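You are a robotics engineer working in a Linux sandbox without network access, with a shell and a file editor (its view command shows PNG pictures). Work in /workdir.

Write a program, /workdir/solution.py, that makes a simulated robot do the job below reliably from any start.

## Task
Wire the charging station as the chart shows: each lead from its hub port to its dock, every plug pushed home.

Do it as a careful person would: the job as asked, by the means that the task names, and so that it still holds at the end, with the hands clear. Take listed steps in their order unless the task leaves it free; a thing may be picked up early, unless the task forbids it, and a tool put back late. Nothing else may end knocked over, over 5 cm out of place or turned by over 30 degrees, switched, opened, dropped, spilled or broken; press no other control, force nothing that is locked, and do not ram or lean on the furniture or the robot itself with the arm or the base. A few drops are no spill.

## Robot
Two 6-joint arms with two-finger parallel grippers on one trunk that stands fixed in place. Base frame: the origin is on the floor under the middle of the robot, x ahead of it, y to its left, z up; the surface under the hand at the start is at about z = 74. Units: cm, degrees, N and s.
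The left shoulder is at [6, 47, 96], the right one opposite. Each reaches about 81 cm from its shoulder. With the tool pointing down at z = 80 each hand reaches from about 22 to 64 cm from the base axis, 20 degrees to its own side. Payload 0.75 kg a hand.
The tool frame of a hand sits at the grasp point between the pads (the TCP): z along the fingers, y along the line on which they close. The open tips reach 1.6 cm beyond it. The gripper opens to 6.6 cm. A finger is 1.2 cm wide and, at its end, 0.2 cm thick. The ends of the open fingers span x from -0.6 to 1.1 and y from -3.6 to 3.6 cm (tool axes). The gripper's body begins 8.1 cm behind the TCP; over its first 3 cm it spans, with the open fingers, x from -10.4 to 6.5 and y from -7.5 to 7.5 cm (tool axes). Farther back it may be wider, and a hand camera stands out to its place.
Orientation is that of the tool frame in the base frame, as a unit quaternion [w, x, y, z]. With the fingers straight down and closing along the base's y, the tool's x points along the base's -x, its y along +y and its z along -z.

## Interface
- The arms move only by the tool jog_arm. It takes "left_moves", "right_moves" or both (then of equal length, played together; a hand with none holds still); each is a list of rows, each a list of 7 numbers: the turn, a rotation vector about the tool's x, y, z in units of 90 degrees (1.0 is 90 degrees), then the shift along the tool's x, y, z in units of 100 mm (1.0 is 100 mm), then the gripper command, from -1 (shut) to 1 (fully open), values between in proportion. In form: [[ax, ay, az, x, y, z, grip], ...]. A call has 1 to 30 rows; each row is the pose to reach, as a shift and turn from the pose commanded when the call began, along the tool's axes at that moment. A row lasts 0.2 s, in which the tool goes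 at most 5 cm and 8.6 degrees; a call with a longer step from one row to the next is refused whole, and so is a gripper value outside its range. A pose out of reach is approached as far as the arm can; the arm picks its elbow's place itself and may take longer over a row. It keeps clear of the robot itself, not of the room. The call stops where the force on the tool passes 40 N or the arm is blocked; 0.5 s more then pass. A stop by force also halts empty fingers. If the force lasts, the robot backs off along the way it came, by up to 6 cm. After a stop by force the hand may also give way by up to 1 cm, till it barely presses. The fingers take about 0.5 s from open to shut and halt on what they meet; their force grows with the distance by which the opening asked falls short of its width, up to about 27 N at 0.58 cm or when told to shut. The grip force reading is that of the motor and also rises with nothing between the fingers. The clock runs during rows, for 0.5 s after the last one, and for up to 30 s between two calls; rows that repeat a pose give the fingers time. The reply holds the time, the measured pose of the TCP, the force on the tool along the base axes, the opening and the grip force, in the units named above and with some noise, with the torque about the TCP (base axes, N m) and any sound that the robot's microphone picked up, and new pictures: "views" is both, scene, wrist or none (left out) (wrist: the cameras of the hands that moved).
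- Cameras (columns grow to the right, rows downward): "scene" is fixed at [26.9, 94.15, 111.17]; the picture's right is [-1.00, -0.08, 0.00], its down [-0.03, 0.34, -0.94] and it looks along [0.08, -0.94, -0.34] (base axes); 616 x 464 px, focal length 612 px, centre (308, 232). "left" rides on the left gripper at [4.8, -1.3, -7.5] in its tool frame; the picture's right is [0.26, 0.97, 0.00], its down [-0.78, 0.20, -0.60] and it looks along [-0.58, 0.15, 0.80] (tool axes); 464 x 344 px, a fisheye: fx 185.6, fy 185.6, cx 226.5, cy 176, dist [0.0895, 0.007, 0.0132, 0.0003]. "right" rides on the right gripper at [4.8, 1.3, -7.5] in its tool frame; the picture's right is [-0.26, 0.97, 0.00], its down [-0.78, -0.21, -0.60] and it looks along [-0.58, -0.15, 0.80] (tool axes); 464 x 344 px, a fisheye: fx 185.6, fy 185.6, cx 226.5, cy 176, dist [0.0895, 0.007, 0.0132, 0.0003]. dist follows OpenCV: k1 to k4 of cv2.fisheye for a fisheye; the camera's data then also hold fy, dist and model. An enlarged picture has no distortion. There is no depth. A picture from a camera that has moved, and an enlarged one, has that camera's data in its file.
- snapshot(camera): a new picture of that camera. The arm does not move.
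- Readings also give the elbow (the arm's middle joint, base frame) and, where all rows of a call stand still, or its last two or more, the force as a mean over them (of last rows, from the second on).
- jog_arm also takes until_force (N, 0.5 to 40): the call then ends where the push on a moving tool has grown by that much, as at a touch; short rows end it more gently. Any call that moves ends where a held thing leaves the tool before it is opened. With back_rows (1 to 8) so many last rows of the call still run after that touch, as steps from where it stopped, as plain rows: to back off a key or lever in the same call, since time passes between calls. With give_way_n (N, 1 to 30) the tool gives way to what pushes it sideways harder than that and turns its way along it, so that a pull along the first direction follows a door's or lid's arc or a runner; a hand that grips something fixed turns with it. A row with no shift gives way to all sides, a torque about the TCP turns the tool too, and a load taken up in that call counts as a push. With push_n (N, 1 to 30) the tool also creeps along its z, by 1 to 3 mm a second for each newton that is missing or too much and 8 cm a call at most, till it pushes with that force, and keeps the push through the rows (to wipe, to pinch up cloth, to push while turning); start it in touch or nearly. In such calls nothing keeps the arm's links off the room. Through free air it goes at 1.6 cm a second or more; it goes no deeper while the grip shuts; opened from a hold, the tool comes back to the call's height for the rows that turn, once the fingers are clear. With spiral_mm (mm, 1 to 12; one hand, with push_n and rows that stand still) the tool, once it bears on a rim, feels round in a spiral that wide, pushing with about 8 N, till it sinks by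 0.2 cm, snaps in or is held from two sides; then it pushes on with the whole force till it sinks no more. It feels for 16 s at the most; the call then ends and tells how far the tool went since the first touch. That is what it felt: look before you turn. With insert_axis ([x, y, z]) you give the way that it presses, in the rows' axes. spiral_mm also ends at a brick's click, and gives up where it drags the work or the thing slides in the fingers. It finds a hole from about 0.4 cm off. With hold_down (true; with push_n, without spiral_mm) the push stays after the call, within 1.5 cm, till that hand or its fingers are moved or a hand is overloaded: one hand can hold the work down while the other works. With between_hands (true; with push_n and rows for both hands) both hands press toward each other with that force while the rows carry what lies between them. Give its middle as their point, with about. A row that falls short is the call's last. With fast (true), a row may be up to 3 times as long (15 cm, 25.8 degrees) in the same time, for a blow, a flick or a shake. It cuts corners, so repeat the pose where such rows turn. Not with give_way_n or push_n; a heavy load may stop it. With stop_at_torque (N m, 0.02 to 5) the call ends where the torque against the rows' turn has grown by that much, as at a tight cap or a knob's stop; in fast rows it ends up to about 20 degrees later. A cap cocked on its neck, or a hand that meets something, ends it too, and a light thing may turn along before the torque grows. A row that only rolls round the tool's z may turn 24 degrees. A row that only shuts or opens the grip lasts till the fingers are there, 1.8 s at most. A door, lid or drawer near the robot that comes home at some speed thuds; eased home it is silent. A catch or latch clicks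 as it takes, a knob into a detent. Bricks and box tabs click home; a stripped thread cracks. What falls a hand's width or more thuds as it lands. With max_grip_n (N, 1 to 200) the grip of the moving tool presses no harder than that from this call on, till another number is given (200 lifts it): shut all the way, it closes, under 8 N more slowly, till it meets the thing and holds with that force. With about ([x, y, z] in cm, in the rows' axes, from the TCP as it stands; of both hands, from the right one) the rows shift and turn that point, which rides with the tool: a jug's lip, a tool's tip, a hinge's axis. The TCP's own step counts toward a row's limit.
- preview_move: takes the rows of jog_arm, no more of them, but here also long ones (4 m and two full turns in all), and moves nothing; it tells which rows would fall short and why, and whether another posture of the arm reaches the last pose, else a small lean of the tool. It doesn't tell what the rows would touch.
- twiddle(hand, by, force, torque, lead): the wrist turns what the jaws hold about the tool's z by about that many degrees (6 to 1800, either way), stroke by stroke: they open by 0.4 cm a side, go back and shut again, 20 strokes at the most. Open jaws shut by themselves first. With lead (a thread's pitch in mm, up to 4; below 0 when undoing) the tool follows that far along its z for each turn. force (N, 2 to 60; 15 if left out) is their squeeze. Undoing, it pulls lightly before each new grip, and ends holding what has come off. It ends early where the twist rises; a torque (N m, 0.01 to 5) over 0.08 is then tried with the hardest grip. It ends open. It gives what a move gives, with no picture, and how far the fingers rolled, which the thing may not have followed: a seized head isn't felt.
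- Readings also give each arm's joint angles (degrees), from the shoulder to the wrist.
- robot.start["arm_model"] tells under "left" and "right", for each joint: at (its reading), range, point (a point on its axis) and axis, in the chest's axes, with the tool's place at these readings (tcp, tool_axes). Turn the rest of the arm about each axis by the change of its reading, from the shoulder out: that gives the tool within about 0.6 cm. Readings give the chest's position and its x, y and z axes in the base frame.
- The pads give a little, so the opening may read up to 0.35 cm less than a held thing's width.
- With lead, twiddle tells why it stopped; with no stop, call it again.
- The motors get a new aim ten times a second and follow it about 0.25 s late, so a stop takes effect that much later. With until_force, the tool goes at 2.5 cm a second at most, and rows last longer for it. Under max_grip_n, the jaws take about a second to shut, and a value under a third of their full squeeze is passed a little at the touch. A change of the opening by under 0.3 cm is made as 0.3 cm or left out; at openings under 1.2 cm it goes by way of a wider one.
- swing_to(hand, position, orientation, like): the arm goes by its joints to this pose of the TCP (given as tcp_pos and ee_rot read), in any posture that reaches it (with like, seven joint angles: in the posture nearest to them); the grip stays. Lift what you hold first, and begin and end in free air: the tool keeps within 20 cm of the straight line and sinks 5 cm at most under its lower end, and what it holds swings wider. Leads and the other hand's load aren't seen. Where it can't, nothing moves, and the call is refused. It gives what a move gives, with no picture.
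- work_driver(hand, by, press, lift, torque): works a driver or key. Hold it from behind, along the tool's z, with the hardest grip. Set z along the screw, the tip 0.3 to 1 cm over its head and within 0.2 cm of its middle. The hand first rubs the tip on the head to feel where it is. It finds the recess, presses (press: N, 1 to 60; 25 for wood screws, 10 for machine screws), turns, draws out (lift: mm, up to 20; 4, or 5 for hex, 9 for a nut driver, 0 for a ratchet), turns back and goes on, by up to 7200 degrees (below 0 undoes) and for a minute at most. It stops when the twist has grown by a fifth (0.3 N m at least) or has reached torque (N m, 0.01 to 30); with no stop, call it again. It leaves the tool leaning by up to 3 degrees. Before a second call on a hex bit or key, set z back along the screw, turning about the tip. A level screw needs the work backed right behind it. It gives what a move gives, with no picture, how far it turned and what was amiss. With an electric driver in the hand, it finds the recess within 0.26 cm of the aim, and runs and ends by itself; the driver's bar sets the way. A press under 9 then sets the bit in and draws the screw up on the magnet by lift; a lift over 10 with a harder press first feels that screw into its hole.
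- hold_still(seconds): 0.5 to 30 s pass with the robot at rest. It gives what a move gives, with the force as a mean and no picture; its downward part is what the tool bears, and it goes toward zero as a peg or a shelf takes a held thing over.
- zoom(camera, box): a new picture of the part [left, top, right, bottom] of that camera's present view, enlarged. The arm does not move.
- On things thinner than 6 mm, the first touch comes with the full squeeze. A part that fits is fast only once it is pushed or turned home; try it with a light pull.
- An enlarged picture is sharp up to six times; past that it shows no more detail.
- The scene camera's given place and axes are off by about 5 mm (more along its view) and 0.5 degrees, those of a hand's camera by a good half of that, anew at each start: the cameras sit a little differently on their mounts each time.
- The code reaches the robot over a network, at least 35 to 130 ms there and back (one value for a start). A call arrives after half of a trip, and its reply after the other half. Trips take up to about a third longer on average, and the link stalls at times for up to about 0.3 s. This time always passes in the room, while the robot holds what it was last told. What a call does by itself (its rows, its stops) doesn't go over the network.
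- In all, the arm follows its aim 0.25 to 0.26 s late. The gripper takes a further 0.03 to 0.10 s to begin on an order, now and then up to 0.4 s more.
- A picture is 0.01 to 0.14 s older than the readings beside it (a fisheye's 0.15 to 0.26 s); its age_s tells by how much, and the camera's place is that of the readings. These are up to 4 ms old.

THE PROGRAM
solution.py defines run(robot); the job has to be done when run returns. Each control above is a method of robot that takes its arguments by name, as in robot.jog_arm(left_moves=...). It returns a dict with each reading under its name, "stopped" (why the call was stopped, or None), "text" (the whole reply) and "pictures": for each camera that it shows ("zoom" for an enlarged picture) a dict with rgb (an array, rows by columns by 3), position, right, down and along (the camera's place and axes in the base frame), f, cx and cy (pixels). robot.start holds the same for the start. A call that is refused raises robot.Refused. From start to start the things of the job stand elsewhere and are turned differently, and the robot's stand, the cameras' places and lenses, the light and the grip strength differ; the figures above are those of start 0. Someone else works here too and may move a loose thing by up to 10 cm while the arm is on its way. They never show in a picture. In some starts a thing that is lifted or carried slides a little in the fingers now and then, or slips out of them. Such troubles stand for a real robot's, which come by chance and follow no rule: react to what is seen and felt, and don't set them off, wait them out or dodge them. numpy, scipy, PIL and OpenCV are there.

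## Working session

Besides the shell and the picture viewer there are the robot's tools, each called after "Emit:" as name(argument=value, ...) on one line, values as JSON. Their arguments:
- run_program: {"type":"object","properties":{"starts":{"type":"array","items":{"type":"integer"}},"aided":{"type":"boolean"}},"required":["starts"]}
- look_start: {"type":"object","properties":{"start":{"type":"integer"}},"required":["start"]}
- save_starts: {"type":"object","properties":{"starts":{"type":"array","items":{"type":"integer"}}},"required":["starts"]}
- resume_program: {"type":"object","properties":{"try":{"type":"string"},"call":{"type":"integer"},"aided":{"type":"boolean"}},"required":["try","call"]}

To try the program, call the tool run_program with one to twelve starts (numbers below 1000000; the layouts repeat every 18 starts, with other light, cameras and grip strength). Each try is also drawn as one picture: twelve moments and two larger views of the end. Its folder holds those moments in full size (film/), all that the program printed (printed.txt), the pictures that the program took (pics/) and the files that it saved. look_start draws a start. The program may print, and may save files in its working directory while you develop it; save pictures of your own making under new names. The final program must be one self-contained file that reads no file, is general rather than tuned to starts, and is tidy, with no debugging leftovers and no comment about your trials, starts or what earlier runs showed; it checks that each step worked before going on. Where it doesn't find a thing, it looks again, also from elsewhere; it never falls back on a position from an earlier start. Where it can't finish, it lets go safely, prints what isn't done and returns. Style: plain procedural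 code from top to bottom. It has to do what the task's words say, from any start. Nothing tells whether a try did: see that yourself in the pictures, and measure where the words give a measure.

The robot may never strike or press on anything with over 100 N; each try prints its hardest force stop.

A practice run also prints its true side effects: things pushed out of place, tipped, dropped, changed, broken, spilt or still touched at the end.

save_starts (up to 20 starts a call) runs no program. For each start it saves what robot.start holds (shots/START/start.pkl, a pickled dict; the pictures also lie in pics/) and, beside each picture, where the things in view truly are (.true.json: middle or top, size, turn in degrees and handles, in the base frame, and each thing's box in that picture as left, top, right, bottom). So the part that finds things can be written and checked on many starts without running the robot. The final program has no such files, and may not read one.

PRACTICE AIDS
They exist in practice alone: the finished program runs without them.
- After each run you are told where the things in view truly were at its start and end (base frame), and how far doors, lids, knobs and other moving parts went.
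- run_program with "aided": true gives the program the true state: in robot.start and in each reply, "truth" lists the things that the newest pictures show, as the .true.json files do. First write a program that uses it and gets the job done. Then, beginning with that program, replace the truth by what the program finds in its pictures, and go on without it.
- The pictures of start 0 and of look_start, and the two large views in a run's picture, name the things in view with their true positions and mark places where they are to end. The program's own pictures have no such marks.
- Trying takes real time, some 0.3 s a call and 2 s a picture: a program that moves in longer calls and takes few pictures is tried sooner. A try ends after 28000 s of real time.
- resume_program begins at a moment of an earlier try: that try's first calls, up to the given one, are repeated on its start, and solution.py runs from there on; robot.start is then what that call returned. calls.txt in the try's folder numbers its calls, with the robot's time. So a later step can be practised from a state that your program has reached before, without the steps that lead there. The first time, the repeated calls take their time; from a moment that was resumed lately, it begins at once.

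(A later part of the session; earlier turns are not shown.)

```bash
cd /workdir && cat src/p1.py src/p2.py
```

```text
"""Wire the charging station as its chart shows.

The hand cameras find the hub, the docks and the chart. Each plug is then picked off the table,
lined up with its port by eye and pushed home. Lengths are in cm, angles in degrees, forces in N.
"""
from functools import partial
from itertools import product
from types import SimpleNamespace

import cv2
import numpy as np
from scipy.ndimage import gaussian_filter, gaussian_filter1d, map_coordinates
from scipy.optimize import least_squares, linear_sum_assignment
from scipy.spatial.transform import Rotation

TABLE = 74.0
UP = np.array([0.0, 0.0, 1.0])

# The arm: its links, and for each joint the half width of its friction band, the usual offset
# of that band from the command, and its stiffness in N m per degree.
UPPER_ARM, FOREARM, HAND_LENGTH, CRANK = 30.594, 30.0, 20.0, 11.31
FRICTION = np.array([0.15, 0.78, 0.28, 0.22, 0.15, 0.15])
SAG = np.array([0.0, 0.68, 0.0, 0.0, 0.3, 0.0])
STIFFNESS = np.array([1.47, 4.6, 3.8, 1.17, 5.0, 0.15])
WAIST_TORQUE = 1000.0
FULL_GAP = 6.6
# A finger in the tool frame, with y counted from its pad: the outline of its tip as the hand
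# camera sees it, and its whole hull.
FINGERTIP = np.array([(1.08, 1.03, 0), (0.82, 0.16, 1.6), (0.82, 0, 1.6), (-0.19, 0, 1.6), (-0.75, 0.15, 0)])
FINGER = np.vstack([FINGERTIP, [(-2.7, 0.68, -5.5), (-2.7, 3, -5.5), (2.6, 0.55, -3.9), (2.4, 2.7, -3.7),
                                (3.1, 0.75, -5.5), (3.1, 3, -5.5), (2.7, 0.75, -6.6), (2.7, 3, -6.6)]])

# A plug's frame sits at the front of its body, with x toward the tip. Bodies are length, width
# and height; ports are half width and half height.
BODY = dict(wide=(2.8, 1.7, 1.0), slim=(2.8, 1.3, 0.9), barrel=(2.8, 1.15, 1.15))
BODY.update({kind + ' on edge': (length, height, width) for kind, (length, width, height) in BODY.items() if width > height})
TIP = dict(wide=0.9, slim=0.6, barrel=1.0)
PORT = dict(wide=(0.663, 0.289), slim=(0.48, 0.181), barrel=(0.325, 0.325))
PORT_HEIGHT = 2.4
FACE = 0.1
HUB_PORTS = (6.0, 2.0, -2.0, -6.0)

# For each lead its hue, and the mix of red, green and blue that sets it off from grey.
HUE = dict(red=356.0, orange=22.0, yellow=48.0, green=142.0)
TINT = dict(red=(1, -0.7, -0.3), orange=(1, -0.3, -0.7), yellow=(0.6, 0.4, -1), green=(-0.8, 1, -0.2))

MOST_TRIES = 10


class Setback(Exception):
    """A step did not work out; the hands are cleared and it may be tried again."""


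# ---------------------------------------------------------------- geometry

def turn(axes, angles):
    return Rotation.from_euler(axes, angles, degrees=True).as_matrix()


def rotvec(R):
    return Rotation.from_matrix(R).as_rotvec(degrees=True)


def from_rotvec(v):
    return Rotation.from_rotvec(v, degrees=True).as_matrix()


def angle_between(R0, R1):
    return np.linalg.norm(rotvec(R0.T @ R1))


def heading_of(R):
    return np.degrees(np.arctan2(R[1, 0], R[0, 0]))


def tool_axes(pitch, heading=0.0):
    """The tool pointing down, with the fingers tipped forward by pitch."""
    return turn('ZY', [heading, 180 - pitch])


def blend(start, end, share):
    (p0, R0), (p1, R1) = start, end
    return p0 + (p1 - p0) * share, R0 @ from_rotvec(rotvec(R0.T @ R1) * share)


def unit(v):
    return v / (np.linalg.norm(v, axis=-1, keepdims=True) + 1e-9)


def robust(misfit):
    """Misfits made to count for less and less beyond 1."""
    return np.sign(misfit) * np.sqrt(np.log1p(misfit ** 2))


# ---------------------------------------------------------------- arms

def joints_for(hand, p, R):
    wrist = p - HAND_LENGTH * R[:, 2] - hand.shoulder
    elbow = np.arccos(np.clip((wrist @ wrist - UPPER_ARM ** 2 - FOREARM ** 2) / (2 * UPPER_ARM * FOREARM), -1, 1))
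    lift = (np.arctan2(np.hypot(wrist[0], wrist[1]), wrist[2])
            - np.arctan2(FOREARM * np.sin(elbow), UPPER_ARM + FOREARM * np.cos(elbow)))
    waist, lift, elbow = np.degrees([np.arctan2(wrist[1], wrist[0]), lift, elbow])
    rest = Rotation.from_matrix(turn('ZY', [waist, lift + elbow]).T @ R).as_euler('ZYZ', degrees=True)
    return np.r_[waist, lift - CRANK, elbow + CRANK, rest]


def pose_for(hand, q):
    forearm = turn('ZY', [q[0], q[1] + q[2]])
    R = forearm @ turn('ZYZ', q[3:])
    upper_arm = turn('ZY', [q[0], q[1] + CRANK])
    return hand.shoulder + UPPER_ARM * upper_arm[:, 2] + FOREARM * forearm[:, 2] + HAND_LENGTH * R[:, 2], R


def leeway(hand, p, R):
    """Roughly how many degrees the arm has left at this read pose before a limit or a straight wrist."""
    q = joints_for(hand, p, R)
    return min(70 - q[1], (q[2] - 20) / 2, 170 - q[2], (120 - abs(q[3])) / 3,
               (q[4] - 10) / 2, (122 - q[4]) / 2, (170 - abs(q[5])) / 2)


def joint_bend(hand, q, force):
    """By how much each joint gives way under a force on the tool."""
    p = pose_for(hand, q)[0]
    levers = np.array([pose_for(hand, q + step)[0] - p for step in 0.01 * np.eye(6)]) / 0.01
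    return np.degrees(levers @ force) / 100 / STIFFNESS


def take_reading(hand, reply):
    w, x, y, z = reply[hand.side + '_ee_rot']
    hand.pos = np.array(reply[hand.side + '_tcp_pos'], float)
    hand.read = Rotation.from_quat([x, y, z, w]).as_matrix()
    hand.gap = reply[hand.side + '_finger_gap']
    hand.squeeze = reply[hand.side + '_gripper_force']


def new_hand(robot, side):
    """The state of one hand. Its tool is truly turned by lean from where it is read, and its
    camera truly sits off by mount; both are measured from pictures."""
    shoulder = np.add(robot.start['chest position'], robot.start['arm_model'][side]['point'][1])
    hand = SimpleNamespace(robot=robot, side=side, sign=1 if side == 'left' else -1, shoulder=shoulder,
                           opening=FULL_GAP, sag=SAG.copy(), lean=np.eye(3), usual_lean=np.eye(3),
                           mount=np.zeros(3), snapped=False)
    hand.perch = np.array([40.0, 29.0 * hand.sign, TABLE + 31])
    take_reading(hand, robot.start)
    hand.aim = hand.pos, hand.read
    hand.lens = robot.start['pictures'][side]
    hand.camera_at = hand.read.T @ (hand.lens['position'] - hand.pos)
    hand.camera_axes = hand.read.T @ axes_of(hand.lens)
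    return hand


def true_axes(hand):
    return hand.read @ hand.lean


def play(hand, poses):
    """Command these poses one after the other. A stop raises a Setback."""
    path = [hand.aim]
    for pose in poses:
        last = path[-1]
        count = int(max(np.linalg.norm(pose[0] - last[0]) / 4.8, angle_between(last[1], pose[1]) / 8.3)) + 1
        path += [blend(last, pose, (k + 1) / count) for k in range(count)]
    for first in range(1, len(path), 30):
        p0, R0 = hand.aim
        part = path[first:first + 30]
        rows = [[*(rotvec(R0.T @ R) / 90), *(R0.T @ (p - p0) / 10), 2 * hand.opening / FULL_GAP - 1] for p, R in part]
        reply = hand.robot.jog_arm(**{hand.side + '_moves': np.array(rows).tolist()}, views='none')
        take_reading(hand, reply)
        trace(hand, reply)  #D
        hand.snapped |= 'snap' in reply['text']
        hand.aim = part[-1]
        if reply['stopped'] or 'now the measured' in reply['text']:
            hand.aim = hand.pos, hand.read
            raise Setback(reply['stopped'] or 'the arm fell short')


def path_to(hand, goal, step):
    """Joint angles from here to the goal: along a straight line, unless that would flip the wrist."""
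    here = hand.pos, hand.read
    count = int(max(np.linalg.norm(goal[0] - hand.pos) / step, angle_between(hand.read, goal[1]) / 7)) + 1
    q = np.array([joints_for(hand, *blend(here, goal, k / count)) for k in range(count + 1)])
    smooth = np.abs(np.diff(q, axis=0)).max() < 25 and q[:, 4].min() > min(12, q[0, 4], q[-1, 4]) - 1
    return q if smooth else np.linspace(q[0], q[-1], count + 1)


def go(hand, p, R, step=3.5, rest=0):
    """Bring the tool to a pose. Each joint is aimed past its friction, whose band is learned on the way."""
    q = path_to(hand, (np.asarray(p, float), R @ hand.lean.T), step)
    way = np.sign(np.diff(q, axis=0))
    aims = np.where(np.ptp(q, axis=0) < 0.06, joints_for(hand, *hand.aim), q[1:] - hand.sag + way * FRICTION)
    play(hand, [pose_for(hand, aim) for aim in [*aims] + [aims[-1]] * rest])
    reached = joints_for(hand, hand.pos, hand.read)
    offset = reached - aims[-1]
    moved = (reached - q[-2]) * way[-1] > 0.15
    hand.sag = np.where(moved, 0.4 * hand.sag + 0.6 * (offset + way[-1] * FRICTION),
                        np.clip(hand.sag, offset - FRICTION, offset + FRICTION)).clip(-2, 2)


def press(hand, p, R, force):
    """Tense the arm at a pose so that the tool presses straight along this force."""
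    R = R @ hand.lean.T
    q = joints_for(hand, p, R)
    way = np.sign(joints_for(hand, p + 0.1 * unit(force), R) - q)
    play(hand, [pose_for(hand, q - hand.sag + way * FRICTION + joint_bend(hand, q, force))])


def relax(hand):
    play(hand, [pose_for(hand, joints_for(hand, hand.pos, hand.read) - hand.sag)] * 2)


def set_fingers(hand, opening):
    hand.opening = opening
    play(hand, [hand.aim] * 3)


# ---------------------------------------------------------------- cameras

def axes_of(camera):
    u, _, vt = np.linalg.svd(np.column_stack([camera['right'], camera['down'], camera['along']]))
    return u @ vt


def fisheye_radius(angle, dist):
    return angle * np.polyval([*dist[::-1], 1], angle ** 2)


def project(pic, points):
    v = (np.asarray(points, float) - pic.at) @ pic.axes
    if pic.dist is None:
        scale = 1 / np.maximum(v[..., 2], 0.1)
    else:
        radius = np.hypot(v[..., 0], v[..., 1]) + 1e-9
        scale = fisheye_radius(np.arctan2(radius, v[..., 2]), pic.dist) / radius
    return pic.centre + pic.f * scale[..., None] * v[..., :2]


def rays(pic, pixels):
    v = (np.asarray(pixels, float) - pic.centre) / pic.f
    radius = np.linalg.norm(v, axis=-1, keepdims=True) + 1e-9
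    if pic.dist is None:
        angle = np.arctan(radius)
    else:
        angles = np.linspace(0, 1.6, 800)
        angle = np.interp(radius, fisheye_radius(angles, pic.dist), angles)
    return np.concatenate([np.sin(angle) * v / radius, np.cos(angle)], -1) @ pic.axes.T


def sample(image, pixels, outside=0):
    pixels = pixels.astype(np.float32)
    return cv2.remap(image.astype(np.float32), pixels[..., 0], pixels[..., 1], cv2.INTER_LINEAR,
                     borderValue=(outside,) * 3)


def camera_model(hand, lens, at, axes):
    """A camera that is read at this place, put where it truly is."""
    fix = true_axes(hand) @ hand.read.T
    return SimpleNamespace(at=hand.pos + fix @ (at - hand.pos) + true_axes(hand) @ hand.mount, axes=fix @ axes,
                           f=lens['f'], centre=np.array([lens['cx'], lens['cy']]),
                           dist=lens['dist'] if lens.get('model') == 'fisheye' else None)


def on_finger(hand, points, side):
    return (points + [0, hand.gap / 2, 0]) * [1, side, 1]


def develop(hand, shot):
    """A picture with its true camera, its colours balanced, and masks of the leads and the fingers."""
    pic = camera_model(hand, shot, shot['position'], axes_of(shot))
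    pic.raw = shot['rgb'].astype(np.float32)
    some = pic.raw[::4, ::4].reshape(-1, 3)
    grey = some[(some.max(1) > 70) & (some.max(1) < 250) & (np.ptp(some, axis=1) < 0.3 * some.max(1))]
    cast = np.median(grey / grey.mean(1, keepdims=True), 0) if len(grey) > 100 else np.ones(3, np.float32)
    pic.rgb = pic.raw / cast
    hue, saturation, value = cv2.split(cv2.cvtColor(cv2.GaussianBlur(pic.rgb, (0, 0), 0.8) / 255, cv2.COLOR_RGB2HSV))
    chroma = saturation * value
    apart = {colour: np.abs((hue - h + 180) % 360 - 180) for colour, h in HUE.items()}
    nearest = np.min(list(apart.values()), 0)
    pic.lead, pic.strength = {}, {}
    for colour in HUE:
        mask = (apart[colour] <= nearest) & (nearest < 35) & (chroma > 0.035)
        vivid = chroma[mask & (saturation > 0.4) & (chroma > 0.08)]
        usual = np.percentile(vivid, 75) if len(vivid) > 30 else 0.4
        pic.strength[colour] = mask * (saturation + chroma / usual)
        pic.lead[colour] = (pic.strength[colour] > 0.82) & (saturation > 0.2)
    pic.finger = {}
    for side in (-1, 1):
        corners = project(pic, hand.pos + on_finger(hand, FINGER, side) @ true_axes(hand).T)
        pic.finger[side] = np.zeros(hue.shape, np.uint8)
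        cv2.fillConvexPoly(pic.finger[side], cv2.convexHull(corners.clip(-5000, 5000).astype(np.int32)), 1)
    leads = (np.any(list(pic.lead.values()), 0) & (chroma > 0.18)).astype(np.uint8)
    leads = cv2.morphologyEx(leads, cv2.MORPH_OPEN, np.ones((3, 3), np.uint8))
    pic.hidden = cv2.dilate(leads | pic.finger[-1] | pic.finger[1], np.ones((7, 7), np.uint8))
    keep(hand, shot, pic)  #D
    return pic


def wide_view(hand):
    return develop(hand, hand.robot.snapshot(camera=hand.side)['pictures'][hand.side])


def close_view(hand, point, size):
    """An enlarged picture of a square of that many pixels round a point."""
    camera = camera_model(hand, hand.lens, hand.pos + hand.read @ hand.camera_at, hand.read @ hand.camera_axes)
    limit = np.array(hand.lens['rgb'].shape[1::-1]) - size
    corner = np.clip(project(camera, point) - size / 2, 0, limit)
    reply = hand.robot.zoom(camera=hand.side, box=np.r_[corner, corner + size].tolist())
    return develop(hand, reply['pictures']['zoom'])


# ---------------------------------------------------------------- fitting edge models

def chain(points, facing, dark=0):
    """Edges through these points, each as start, end, the way its face looks, and whether
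    the dark side is known (1 or -1 for the side)."""
    return [[*a, *b, *facing, dark] for a, b in zip(points, points[1:])]


def port_edges(kind, y=0.0):
    w, h = PORT[kind]
    if kind == 'barrel':
        rim = [(1.023 * w * np.cos(a), 1.023 * h * np.sin(a)) for a in np.linspace(0, 2 * np.pi, 13)]
    else:
        rim = [(-w, -h), (w, -h), (w, h), (-w, h), (-w, -h)]
    return chain([(0, y + a, b) for a, b in rim], (-1, 0, 0), -1)


def box_edges(kind):
    """The hub (kind 'wide') or a dock, seen from the middle of its ports, with x into the box."""
    front = (-1, 0, 0)
    if kind == 'wide':
        edges = chain([(0.09, -8.44, -2.23), (0.09, 8.44, -2.23)], front)
        edges += chain([(0.09, -8.8, -1.93), (0.09, -8.8, 1.62), (0.09, 8.8, 1.62), (0.09, 8.8, -1.93)], front)
        edges += chain([(6.59, -8.44, 1.57), (6.59, 8.44, 1.57)], UP)
        for y in (-8.94, 8.94):
            edges += chain([(0.6, y, 1.57), (6.1, y, 1.57)], UP)
        for y in HUB_PORTS:
            edges += port_edges(kind, y)
        return np.array(edges)
    edges = chain([(0.15, -4.2, -2.5), (0.15, 4.2, -2.5)], front)
    edges += chain([(0.07, -4.5, 0.91), (0.07, 4.5, 0.91)], front)
    edges += chain([(x, y, 1.76) for x, y in [(0.07, -4.5), (0.07, 4.5), (6.64, 4.5), (6.64, -4.5), (0.07, -4.5)]], UP)
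    for y in (-4.48, 4.48):
        edges += chain([(0.12, y, -2.3), (0.07, y, 1.76)], front)
    return np.array(edges + port_edges(kind))


def visible_pieces(pic, edges, p, R):
    """Cut the edges that face the camera into pieces of some 14 pixels: starts, ends, dark sides."""
    eye = (pic.at - p) @ R
    pieces = []
    for edge in edges:
        a, b, facing = edge[:3], edge[3:6], edge[6:9]
        if unit(eye - (a + b) / 2) @ facing > 0.15:
            length = max(np.linalg.norm(project(pic, p + R @ a) - project(pic, p + R @ b)), 6)
            cuts = np.linspace(1.5 / length, 1 - 1.5 / length, int(np.clip(round(length / 14), 1, 60)) + 1)
            pieces += [[*(a + (b - a) * s), *(a + (b - a) * t), edge[9]] for s, t in zip(cuts, cuts[1:])]
    pieces = np.reshape(pieces, (-1, 7))
    return pieces[:, :3], pieces[:, 3:6], pieces[:, 6]


def find_steps(pic, a, b, dark, reach):
    """Look across each piece for a step in colour: its pixel, the way across, and its strength."""
    normal = unit((b - a) @ [[0, 1], [-1, 0]])
    offsets = np.arange(-reach - 3, reach + 3.01, 0.5)
    along = a[:, None] + (b - a)[:, None] * ((np.arange(8) + 0.5) / 8)[:, None]
    grid = along[:, :, None] + normal[:, None, None] * offsets[:, None]
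    profile = sample(pic.raw, grid.reshape(-1, len(offsets), 2)).reshape(len(a), 8, -1, 3).mean(1)
    slope = 2 * gaussian_filter1d(profile, 1.6 if reach < 5 else 2.4, axis=1, order=1)[:, 5:-5]
    offsets, known = offsets[5:-5], dark[:, None] != 0
    size = np.where(known, np.maximum(slope.sum(2) * dark[:, None] / 3 ** 0.5, 0), np.linalg.norm(slope, axis=2))
    peak = (size >= np.roll(size, 1, 1)) & (size >= np.roll(size, -1, 1))
    merit = np.where(known, size, np.minimum(size, 10)) * np.exp(-0.5 * (offsets / reach) ** 2) * peak
    k = merit.argmax(1).clip(1, len(offsets) - 2)
    before, top, after = (size[np.arange(len(a)), k + d] for d in (-1, 0, 1))
    shift = offsets[k] + 0.25 * np.clip((before - after) / np.minimum(before - 2 * top + after, -1e-6), -1, 1)
    pixels = (a + b) / 2 + normal * shift[:, None]
    inside = ((pixels > 5) & (pixels < np.array(pic.raw.shape[1::-1]) - 6)).all(1)
    return pixels, normal, top * inside


def fit_edges(pic, edges, p0, R0, reaches, doubt=(3, 3, 3, 2, 2, 2), unseen=1.0):
    """Fit an edge model to a picture, from a guess that is good to about doubt (three turns, three shifts).
    Gives its pose and the share of its edges that were found, in which hidden ones weigh unseen."""
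    def pose(x):
        return p0 + x[3:], from_rotvec(x[:3]) @ R0

    def misfit(x):
        p, R = pose(x)
        return ((project(pic, p + (a + b) / 2 @ R.T) - pixels) * normal).sum(1) * weight

    def cost(x):
        return np.r_[robust(misfit(x) * 5 / reach), x / doubt]

    x = np.zeros(6)
    for reach in reaches:
        p, R = pose(x)
        a, b, dark = visible_pieces(pic, edges, p, R)
        if len(a) < 6:
            return p0, R0, 0.0
        pixels, normal, strength = find_steps(pic, project(pic, p + a @ R.T), project(pic, p + b @ R.T), dark, reach)
        seen = sample(pic.hidden, pixels[None], 1)[0] == 0
        weight = np.clip((strength - 0.5) / 2, 0, 1) * np.where(dark != 0, 1.5, 1) * seen
        x = least_squares(cost, x, x_scale=[3, 3, 3, 1, 1, 1], max_nfev=25).x
    found = (np.abs(misfit(x)) < weight) * np.minimum(weight, 1)
    draw_edges(pic, edges, *pose(x), pixels, found)  #D
    return *pose(x), np.average(found, weights=(1 + 3 * np.abs(dark)) * np.where(seen, 1, unseen))


def calibrate_camera(hand):
    """Find where the camera sits from where the open fingertips appear."""
    R = true_axes(hand)
    pic = close_view(hand, hand.pos + 1.2 * R[:, 2], 180)
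    pic.hidden[:] = 0
    edges = [edge for side in (-1, 1) for edge in chain(on_finger(hand, FINGERTIP, side), -UP, side)]
    p, _, score = fit_edges(pic, np.array(edges), hand.pos, R, (30, 20, 12, 6, 3), doubt=[0.02] * 3 + [0.6] * 3)
    shift = R.T @ (hand.pos - p)
    note('mount', hand.side, (hand.mount + shift).round(2), round(score, 2))  #D
    if score < 0.6 or np.linalg.norm(shift) > 1.2:
        return False
    hand.mount += shift
    return True


# ---------------------------------------------------------------- hub and docks

def edge_maps(pic):
    """For each of twelve directions, how near each pixel is to an edge that runs across it."""
    smooth = cv2.GaussianBlur(pic.raw, (0, 0), 1.2)
    gx, gy = cv2.Sobel(smooth, -1, 1, 0) / 8, cv2.Sobel(smooth, -1, 0, 1) / 8
    xx, yy, xy = (gx * gx).sum(2), (gy * gy).sum(2), (gx * gy).sum(2)
    strength = np.clip((np.sqrt(xx + yy) - 0.7) / 2, 0, 1) * (1 - pic.hidden)
    angle = np.arctan2(2 * xy, xx - yy)
    disc = cv2.getStructuringElement(cv2.MORPH_ELLIPSE, (7, 7))
    maps = [strength * np.clip(4 * np.cos(angle - k * np.pi / 6) - 3, 0, 1) for k in range(12)]
    return np.array([cv2.GaussianBlur(cv2.dilate(cv2.GaussianBlur(m, (0, 0), 1.2), disc), (0, 0), 1.5) for m in maps])


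def find_port(pic, p, R, kind, radius):
    """The clearest port-shaped patch on a box's face within radius of p, and how clear it is."""
    steps = np.arange(-int((radius + 1.2) * 30), int((radius + 1.2) * 30) + 1) / 30
    y, z = np.meshgrid(steps, steps)
    pixels = project(pic, p + y[..., None] * R[:, 1] + z[..., None] * R[:, 2])
    face = sample(cv2.GaussianBlur(pic.raw, (0, 0), 0.7), pixels)
    seen = (sample(pic.hidden, pixels, 1) == 0).astype(np.float32)
    a, b = np.meshgrid(np.arange(-33, 34) / 30, np.arange(-33, 34) / 30)
    w, h = PORT[kind]
    outside = np.hypot(a, b) - w if kind == 'barrel' else np.maximum(np.abs(a) - w, np.abs(b) - h)

    def statistics(region):
        kernel = region.astype(np.float32) / region.sum()
        share = cv2.filter2D(seen, -1, kernel) + 1e-6
        mean = cv2.filter2D(face * seen[..., None], -1, kernel) / share[..., None]
        square = cv2.filter2D((face ** 2).sum(2) * seen, -1, kernel) / share
        return mean, np.maximum(square - (mean ** 2).sum(2), 0), share

    hole, hole_spread, hole_share = statistics(outside < -0.03)
    rim, rim_spread, rim_share = statistics((outside > 0.06) & (outside < 0.3))
    clear = np.linalg.norm(rim - hole, axis=2) / np.sqrt(rim_spread + 0.3 * hole_spread + 9)
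    clear *= (hole_share > 0.6) & (rim_share > 0.5) & (np.hypot(y, z) < radius)
    best = np.unravel_index(clear.argmax(), clear.shape)
    return p + y[best] * R[:, 1] + z[best] * R[:, 2], clear[best]


def find_boxes(pic, kind, centre, half_depth, half_width, most):
    """Try a box's edges at all places round centre; gives the best fits as (score, position, axes)."""
    maps, edges = edge_maps(pic), box_edges(kind)
    places = centre + np.stack(np.meshgrid(np.arange(-half_depth, half_depth, 0.3), np.arange(-half_width, half_width, 0.3),
                                           [-1.0, 0.0, 1.0]), -1).reshape(-1, 3)
    guesses = []
    for heading in (-10, -5, 0, 5, 10):
        R = turn('z', heading)
        a, b, dark = visible_pieces(pic, edges, centre, R)
        run = project(pic, centre + b @ R.T) - project(pic, centre + a @ R.T)
        way = np.round(np.arctan2(run[:, 1], run[:, 0]) * 12 / np.pi + 6).astype(int) % 12
        pixels = np.round(project(pic, places[:, None] + (a + b) / 2 @ R.T)).astype(int)
        inside = pixels.clip(0, np.array(maps.shape[:0:-1]) - 1)
        hits = maps[way, inside[..., 1], inside[..., 0]] * (inside == pixels).all(2)
        scores = np.average(hits, axis=1, weights=1 + 3 * np.abs(dark))
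        guesses += [(scores[k], places[k], R) for k in np.argsort(-scores)[:300]]
    seeds = []
    for _, p, R in sorted(guesses, key=lambda guess: -guess[0]):
        near = [np.linalg.norm(p - q) for q, _ in seeds]
        if len(seeds) < most and min(near, default=9) > 0.7 and sum(d < 3 for d in near) < 3:
            seeds.append((p, R))
    fits = [fit_edges(pic, edges, p, R, (10, 6, 3, 2)) for p, R in seeds]
    upright = [(score, p, R) for p, R, score in fits if R[2, 2] > 0.97 and abs(p[2] - centre[2]) < 3]
    return sorted(upright, key=lambda fit: -fit[0])


def straighten(hand, p, R, axes):
    """A box was seen at p and R but truly has these axes: correct the hand's lean, and give p anew."""
    fix = axes @ R.T
    hand.lean = hand.read.T @ fix @ true_axes(hand)
    return hand.pos + fix @ (p - hand.pos)


def port_clearness(pic, p, R, kind):
    return min(find_port(pic, p + y * R[:, 1], R, kind, 0.15)[1] for y in (HUB_PORTS if kind == 'wide' else [0]))


def dock_label(pic, p, R):
    """The strip of a dock's top that bears its name, seen square on."""
    y, x = np.meshgrid(np.linspace(4.2, -4.2, 196), np.linspace(2.6, 0.4, 52))
    return sample(pic.rgb, project(pic, p + np.stack([x, y, np.full_like(x, 1.76)], -1) @ R.T))


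# ---------------------------------------------------------------- the chart

def chart_bars(pic, row_x):
    """For each colour the longest bar behind the row, as the rays to its left and its right end."""
    bars = {}
    for colour, mask in pic.lead.items():
        count, labels = cv2.connectedComponents(mask.astype(np.uint8))
        longest = 20
        for k in range(1, count):
            pixels = np.argwhere(labels == k)[:, ::-1]
            if len(pixels) < 25:
                continue
            middle = pixels.mean(0)
            way = np.linalg.eigh(np.cov(pixels.T))[1][:, 1]
            along, across = (pixels - middle) @ way, (pixels - middle) @ [-way[1], way[0]]
            ray = rays(pic, middle)
            behind = pic.at[0] + ray[0] * (TABLE - pic.at[2]) / min(ray[2], -0.01) > row_x + 10
            if behind and np.ptp(along) > max(longest, 4 * np.ptp(across)):
                longest = np.ptp(along)
                ends = rays(pic, middle + np.outer([along.min(), along.max()], way))
                bars[colour] = ends[np.argsort(-np.arctan2(ends[:, 1], ends[:, 0]))]
    return bars


def chart_rows(pic, bars):
    """For each colour the hub port that its bar starts from, counted from 0, and the label that it leads to."""
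    ends = np.array(list(bars.values()))
    ranks = np.argsort(np.argsort(-ends[..., 2], axis=0), axis=0)
    sheet = np.stack([np.tile([0.0, 1.0], (len(bars), 1)), ranks], -1).reshape(-1, 2)
    pixels = project(pic, pic.at + ends).reshape(-1, 2)
    warp = cv2.findHomography(sheet, pixels)[0]
    if warp is None or np.abs(cv2.perspectiveTransform(sheet[None], warp)[0] - pixels).max() > 6:
        return None
    rows = {}
    for colour, (port, line) in zip(bars, ranks):
        grid = np.stack(np.meshgrid(np.linspace(0.97, 1.76, 234), line + np.linspace(-0.34, 0.34, 78)), -1)
        label = cv2.perspectiveTransform(grid, warp)
        if label.min() < 0 or label.max() > len(pic.rgb):
            return None
        rows[colour] = port, sample(pic.rgb, label)
    return rows


def likeness(on_chart, on_dock):
    """How well a dock's name matches a label on the chart, up to 1."""
    label, name = (cv2.GaussianBlur(patch.mean(2), (0, 0), 1.5) for patch in (on_chart, on_dock))
    return max(cv2.matchTemplate(label, cv2.resize(name, None, fx=scale, fy=scale), cv2.TM_CCOEFF_NORMED).max()
               for scale in np.arange(0.88, 1.13, 0.03))
```

```bash
cd /workdir && cat src/p3.py src/p4.py
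```

```text
# ---------------------------------------------------------------- plugs

def plug_pattern(pic, middle, zoom, kind, heading):
    """A plug's shape as the camera sees it, in weights that sum to 1 over the plug and to -1 over a rim round it."""
    def drawn(points):
        pixels = project(pic, middle + np.array(points) @ turn('z', heading).T) - project(pic, middle)
        return np.round(16 * (40 + zoom * pixels)).astype(np.int32)

    shape = np.zeros((81, 81), np.uint8)
    corners = np.array(list(product((-0.5, 0.5), repeat=3))) * (np.array(BODY[kind]) - 0.3)
    cv2.fillConvexPoly(shape, cv2.convexHull(drawn(corners)), 1, shift=4)
    cv2.line(shape, *drawn([(-1.4, 0, 0), (-2.9, 0, 0)]), 1, 4, shift=4)
    rim = cv2.dilate(shape, cv2.getStructuringElement(cv2.MORPH_ELLIPSE, (11, 11))) - cv2.dilate(shape, np.ones((3, 3)))
    cv2.line(rim, *drawn([(-2.0, 0, 0), (-3.5, 0, 0)]), 0, 9, shift=4)
    return (shape / shape.sum() - rim / rim.sum()).astype(np.float32)


def match_plug(pic, colour, middle, kinds):
    """The plug that best explains a patch of colour: its rough pose, and how well each kind matches there."""
    centre, zoom = project(pic, middle), 10 * np.linalg.norm(middle - pic.at) / pic.f
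    grid = centre + np.stack(np.meshgrid(np.arange(-55, 56), np.arange(-55, 56)), -1) / zoom
    patch = sample(pic.strength[colour], grid)
    unknown = sample(np.any([*pic.lead.values(), *pic.finger.values()], 0) & ~pic.lead[colour], grid, 1)
    patch = np.maximum(np.clip(1.5 * patch / patch[50:61, 50:61].max() - 0.25, 0, 1), 0.4 * unknown)
    headings = np.arange(-180, 180, 6)
    scores = np.array([[cv2.matchTemplate(patch, plug_pattern(pic, middle, zoom, kind, heading), cv2.TM_CCORR)
                        for heading in headings] for kind in kinds])
    _, k, row, column = np.unravel_index(scores.argmax(), scores.shape)
    ray, R = rays(pic, centre + np.array([column - 15, row - 15]) / zoom), turn('z', headings[k])
    middle = pic.at + ray * (middle[2] - pic.at[2]) / ray[2]
    return SimpleNamespace(p=middle + 1.4 * R[:, 0], R=R, middle=middle, match=dict(zip(kinds, scores.max((1, 2, 3)))),
                           score=scores.max(), distance=np.linalg.norm(middle - pic.at))


def distinct(spots, apart):
    """The best of each group of spots that lie together, best first."""
    kept = []
    for spot in sorted(spots, key=lambda spot: 0.003 * spot.distance - spot.score):
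        if all(np.linalg.norm(spot.middle - other.middle) > apart for other in kept):
            kept.append(spot)
    return kept


def spot_plugs(pic, job, low, high, level):
    """What looks like a plug of the job's lead, between two corners of a level plane."""
    x, y = np.meshgrid(np.arange(low[0], high[0], 0.1), np.arange(low[1], high[1], 0.1))
    plane = np.stack([x, y, np.full_like(x, level)], -1)
    top = (sample(pic.lead[job.colour], project(pic, plane)) > 0.5).astype(np.uint8)
    thickness = 0.2 * cv2.distanceTransform(cv2.morphologyEx(top, cv2.MORPH_CLOSE, np.ones((3, 3))), cv2.DIST_L2, 5)
    spots = []
    while thickness.max() > 0.8 and len(spots) < 8:
        thickest = plane[np.unravel_index(thickness.argmax(), thickness.shape)]
        spots.append(match_plug(pic, job.colour, thickest, (job.kind, job.mate.kind)))
        for done, radius in ((thickest, 1.2), (spots[-1].middle, 2.5)):
            thickness[np.linalg.norm(plane - done, axis=2) < radius] = 0
    return distinct([spot for spot in spots if spot.score > 0.55], 2.0)


def lead_outline(pic, colour, ignore):
    """Points on the outline of a lead, to a fraction of a pixel, except where other things hide it."""
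    mask = cv2.morphologyEx(pic.lead[colour].astype(np.uint8), cv2.MORPH_CLOSE, np.ones((3, 3)))
    contours = [c[:, 0] for c in cv2.findContours(mask, cv2.RETR_LIST, cv2.CHAIN_APPROX_NONE)[0] if len(c) > 40]
    others = np.any([pic.lead[c] for c in HUE if c != colour], 0).astype(np.uint8)
    others = cv2.dilate(cv2.morphologyEx(others, cv2.MORPH_OPEN, np.ones((5, 5))) | ignore, np.ones((7, 7)))
    points = np.vstack(contours + [np.zeros((1, 2), int)])[::2]
    points = points[(points.min(1) > 5) & (points.max(1) < len(mask) - 6) & (others[points[:, 1], points[:, 0]] == 0)]
    gy, gx = np.gradient(gaussian_filter(mask.astype(np.float32), 2.0))
    outward = -unit(np.stack([gx, gy], -1)[points[:, 1], points[:, 0]])
    offsets = np.arange(-4, 4.01, 0.25)
    across = points[:, None] + offsets[:, None] * outward[:, None]
    tint = map_coordinates(gaussian_filter(pic.rgb @ TINT[colour], 0.7), [across[..., 1], across[..., 0]], order=1)
    drop = tint[:, :-4] - tint[:, 4:]
    weight = np.maximum(drop - 0.6 * drop.max(1, keepdims=True), 0) + 1e-9
    return points + outward * (weight @ offsets[2:-2] / weight.sum(1))[:, None]


def ray_gaps(eye, directions, starts, ends):
    """How near each ray comes to each line segment, and how far along the segment that is."""
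    a, e = starts - eye, ends - starts
    ad, ed = directions @ a.T, directions @ e.T
    ee, ae, aa = (e * e).sum(1) - ed * ed, (a * e).sum(1) - ad * ed, (a * a).sum(1) - ad * ad
    t = np.clip(-ae / (ee + 1e-12), 0, 1)
    return np.sqrt(np.maximum(aa + 2 * t * ae + t * t * ee, 0)), t


def outline_misfit(eye, directions, shape):
    """By how much rays pass a plug: a rounded block with a cone behind it. Rays to the cable count 0."""
    length, width, height = BODY[shape]
    rounding = 0.2
    low, high = np.array([-length, -width / 2, -height / 2]) + rounding, np.array([0, width / 2, height / 2]) - rounding
    corners = np.array([[high[k] if i >> k & 1 else low[k] for k in range(3)] for i in range(8)])
    first, second = np.array([(i, i | bit) for i in range(8) for bit in (1, 2, 4) if not i & bit]).T
    gap = ray_gaps(eye, directions, corners[first], corners[second])[0].min(1)
    t0, t1 = (low - eye) / directions, (high - eye) / directions
    through = np.minimum(t0, t1).max(1) < np.maximum(t0, t1).min(1)
    body = np.where(through, -gap, gap) - rounding
    gap, t = (v[:, 0] for v in ray_gaps(eye, directions, np.array([[-length, 0, 0]]), np.array([[-length - 1, 0, 0]])))
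    cone = gap - (0.38 - 0.11 * t)
    return np.where((t > 0.93) & (cone < body), 0, np.minimum(body, cone))


def fit_plug(pic, colour, shape, p0, R0, doubt, ignore):
    """Fit a plug to its outline, from a guess that is good to about doubt (three turns and three shifts
    in the plug's axes). Gives its pose, the length of outline that fits, and the share of it that does."""
    pixels = lead_outline(pic, colour, ignore)
    directions = rays(pic, pixels)
    near = np.linalg.norm(np.cross(p0 - 1.6 * R0[:, 0] - pic.at, directions), axis=1) < 2.9
    pixels, directions = pixels[near], directions[near]
    if len(pixels) < 20:
        return SimpleNamespace(p=p0, R=R0, shape=shape, length=0.0, share=0.0)

    def pose(x):
        return p0 + R0 @ x[3:], R0 @ from_rotvec(x[:3])

    def misfit(x):
        p, R = pose(x)
        return outline_misfit((pic.at - p) @ R, directions @ R, shape)

    x = np.zeros(6)
    for scale in (0.2, 0.05, 0.015):
        x = least_squares(lambda x: np.r_[0.3 * robust(misfit(x) / scale), x / doubt], x, x_scale=doubt, max_nfev=30).x
    p, R = pose(x)
    gaps = np.abs(misfit(x))
    draw_points(pic, pixels, gaps)  #D
    good = ((gaps > 0) & (gaps < 0.025)).sum()
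    return SimpleNamespace(p=p, R=R, shape=shape, length=2.2 * good * np.linalg.norm(p - pic.at) / pic.f,
                           share=good / max(((gaps > 0) & (gaps < 0.6)).sum(), 1))


# ---------------------------------------------------------------- reach

def grip_for(kind, pitch, back=1.6):
    """A plug's pose in the tool frame, held that far behind its front with the tips level with its underside."""
    R = tool_axes(pitch)
    above = BODY[kind][2] / 2 - 0.5 * abs(np.sin(np.radians(pitch)))
    return FINGERTIP[2:4].mean(0) + R.T @ [back, 0, above], R.T


def tool_for(p, R, grip):
    axes = R @ grip[1].T
    return p - axes @ grip[0], axes


def room_at(hand, p, R, grip, lean=None):
    """The arm's leeway when it holds a plug at this pose, and just above it."""
    tool, axes = tool_for(p, R, grip)
    axes = axes @ (hand.lean if lean is None else lean).T
    return min(leeway(hand, tool, axes), leeway(hand, tool + 8 * UP, axes))


def best_pitch(room, liked=30, pitches=range(5, 50, 5)):
    """The pitch nearest to the liked one at which room(pitch) is ample, and that room."""
    return max(((pitch, room(pitch)) for pitch in pitches), key=lambda o: min(o[1], 6) - 0.04 * abs(o[0] - liked))


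def rise(hand, height):
    if hand.pos[2] < height - 1:
        p, R = np.r_[hand.pos[:2], height], true_axes(hand)
        go(hand, p, R, step=2.5)


def park(hand):
    """Bring the open hand to its own side, high up, from where it overlooks the leads."""
    if np.linalg.norm(hand.pos - hand.perch) > 3:
        rise(hand, TABLE + 9)
        hand.opening, hand.lean = FULL_GAP, hand.usual_lean
        go(hand, hand.perch, tool_axes(-5), rest=2)


def make_way(hands, worker):
    for hand in hands:
        if hand is not worker:
            park(hand)


def nearer(hands, y):
    return min(hands, key=lambda hand: abs(hand.shoulder[1] - y))


# ---------------------------------------------------------------- survey of the station

def look_down_on(hand, spot, offset, size):
    """Look at a place on the row from in front and above."""
    eye = spot + offset
    pitch, room = best_pitch(lambda pitch: min(leeway(hand, at, tool_axes(pitch) @ hand.lean.T) for at in (eye, spot - [3, 0, 0])))
    while leeway(hand, eye, tool_axes(pitch) @ hand.lean.T) < 1 and np.linalg.norm(eye - spot) < 25:
        eye = eye + unit(hand.shoulder - eye)
    go(hand, eye, tool_axes(pitch), rest=2)
    return close_view(hand, spot + [1.5, 0, 0], size)


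def study(hands, hand, box, kinds):
    """Look at a box from near by, and note its place and the hand's lean there. Tells if it is a box."""
    make_way(hands, hand)
    hub = kinds == ['wide']
    for offset in ([-3, 0, 11], [-6, 2 * hand.sign, 12]):
        pic = look_down_on(hand, box.p, offset, 210 if hub else 160)
        fits = [(score, port_clearness(pic, p, R, kind), kind, p, R) for kind in kinds
                for score, p, R in find_boxes(pic, kind, box.p, 3.5, 7 if hub else 3.5, 10 if hub else 4)]
        if fits:
            score, clear, kind, p, R = max(fits, key=lambda fit: fit[0] + 0.05 * min(fit[1], 8))
            fit_edges(pic, box_edges(kind), p, R, (2,)); show(pic, 'study')  #D
            note('study', hand.side, kind, p.round(2), rotvec(R).round(1), round(score, 2), round(clear, 1))  #D
            if score > 0.62 and clear > 3:
                box.kind, box.label = kind, dock_label(pic, p, R)
                box.p = box.at[hand.side] = straighten(hand, p, R, np.eye(3))
                box.lean[hand.side] = hand.lean
                return True
    return False


def new_box(p):
    return SimpleNamespace(p=np.r_[p[:2], TABLE + PORT_HEIGHT], at={}, lean={})


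def find_hub(hands):
    for x, y in [(x, y) for x in (52, 44, 60) for y in (6, -8, 20, -22)]:
        hand, spot = nearer(hands, y), np.array([x, y, TABLE + PORT_HEIGHT])
        make_way(hands, hand)
        pic = look_down_on(hand, spot, [-7, 0, 17], 230)
        fits = find_boxes(pic, 'wide', spot, 10, 13, 8)
        show(pic, 'hub')  #D
        if fits and fits[0][0] > 0.45:
            hub = new_box(fits[0][1])
            if study(hands, hand, hub, ['wide']):
                return hub
    raise Setback('the hub was not found')


def find_docks(hands, hub):
    """Walk along the row on both sides of the hub, and again in other steps while docks are missing."""
    docks = []
    for first_step, stride in ((20, 15), (16, 10)):
        for way in (1, -1):
            y = hub.p[1] + way * first_step
            while abs(y) < 62 and len(docks) < len(HUB_PORTS):
                hand, spot = nearer(hands, y), np.r_[hub.p[0], y, TABLE + PORT_HEIGHT]
                make_way(hands, hand)
                pic = look_down_on(hand, spot, [-5, 0, 15], 190)
                fits = find_boxes(pic, 'barrel', spot, 5, 9, 8)
                show(pic, 'walk')  #D
                y += way * stride
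                for score, p, _ in sorted(fits, key=lambda fit: way * fit[1][1] // 8 - fit[0]):
                    free = abs(p[1] - hub.p[1]) > 12 and all(abs(p[1] - dock.p[1]) > 8 for dock in docks)
                    if score > 0.55 and free:
                        dock = new_box(p)
                        if study(hands, nearer(hands, p[1]), dock, ['slim', 'barrel']):
                            docks.append(dock)
                            y = dock.p[1] + way * stride
    if len(docks) < len(HUB_PORTS):
        raise Setback('not all docks were found')
    return docks


def read_chart(hands, hub, docks):
    """For each lead's colour the number of its hub port, from 0, and its dock."""
    for y, pitch in ((8, 55), (-4, 55), (20, 50), (-18, 50), (6, 65), (6, 42)):
        hand = nearer(hands, y)
        make_way(hands, hand)
        rise(hand, TABLE + 18)
        go(hand, [hub.p[0] - 10, y, TABLE + 30], tool_axes(pitch), rest=2)
        middle = np.array([hub.p[0] + 23, y, TABLE + 13])
        for size in (250, 200):
            pic = close_view(hand, middle, size)
            bars = chart_bars(pic, hub.p[0])
            rows = chart_rows(pic, bars) if len(bars) == len(HUE) else None
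            show(pic, 'chart')  #D
            if rows:
                scores = np.array([[likeness(label, dock.label) for dock in docks] for _, label in rows.values()])
                lines, chosen = linear_sum_assignment(-scores)
                note('chart', [(c, int(rows[c][0]), round(docks[k].p[1])) for c, k in zip(rows, chosen)], scores[lines, chosen].round(2))  #D
                if np.sort(scores[lines, chosen])[1] > 0.72:
                    return {colour: (rows[colour][0], docks[k]) for colour, k in zip(rows, chosen)}
            if bars:
                middle = pic.at + np.mean([right for _, right in bars.values()], 0)
    raise Setback('the chart could not be read')


def plan_jobs(hands, hub, docks, wiring):
    """One job for each plug: where its port is for each hand that may serve it."""
    places = np.array([box.p for box in [hub] + docks])
    axes = turn('z', -np.degrees(np.arctan(np.polyfit(places[:, 1], places[:, 0], 1)[0])))
    note('row heading', heading_of(axes).round(1))  #D
    jobs = []
    for colour, (number, dock) in sorted(wiring.items(), key=lambda item: item[1][0]):
        ends = []
        for box, across, name in ((hub, HUB_PORTS[number], f'hub port {number + 1}'), (dock, 0.0, 'its dock')):
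            ports = {side: p + across * axes[:, 1] for side, p in box.at.items()}
            levers = {hand.side: abs(ports[hand.side][1] - hand.shoulder[1]) for hand in hands if hand.side in ports}
            able = [hand for hand in hands if levers.get(hand.side, 999) <= max(min(levers.values()), 48)]
            edges = box_edges(box.kind) - np.r_[0, across, 0, 0, across, 0, 0, 0, 0, 0]
            ends.append(SimpleNamespace(name=f'the {colour} lead in {name}', colour=colour, kind=box.kind, axes=axes,
                                        edges=edges, port=ports, lean=dict(box.lean), lever=levers, hands=able,
                                        p=box.p + across * axes[:, 1], home=False, user=None, tries=0, spots=[],
                                        relay_places=None))
        ends[0].mate, ends[1].mate = ends[1], ends[0]
        jobs += ends
    return jobs
```

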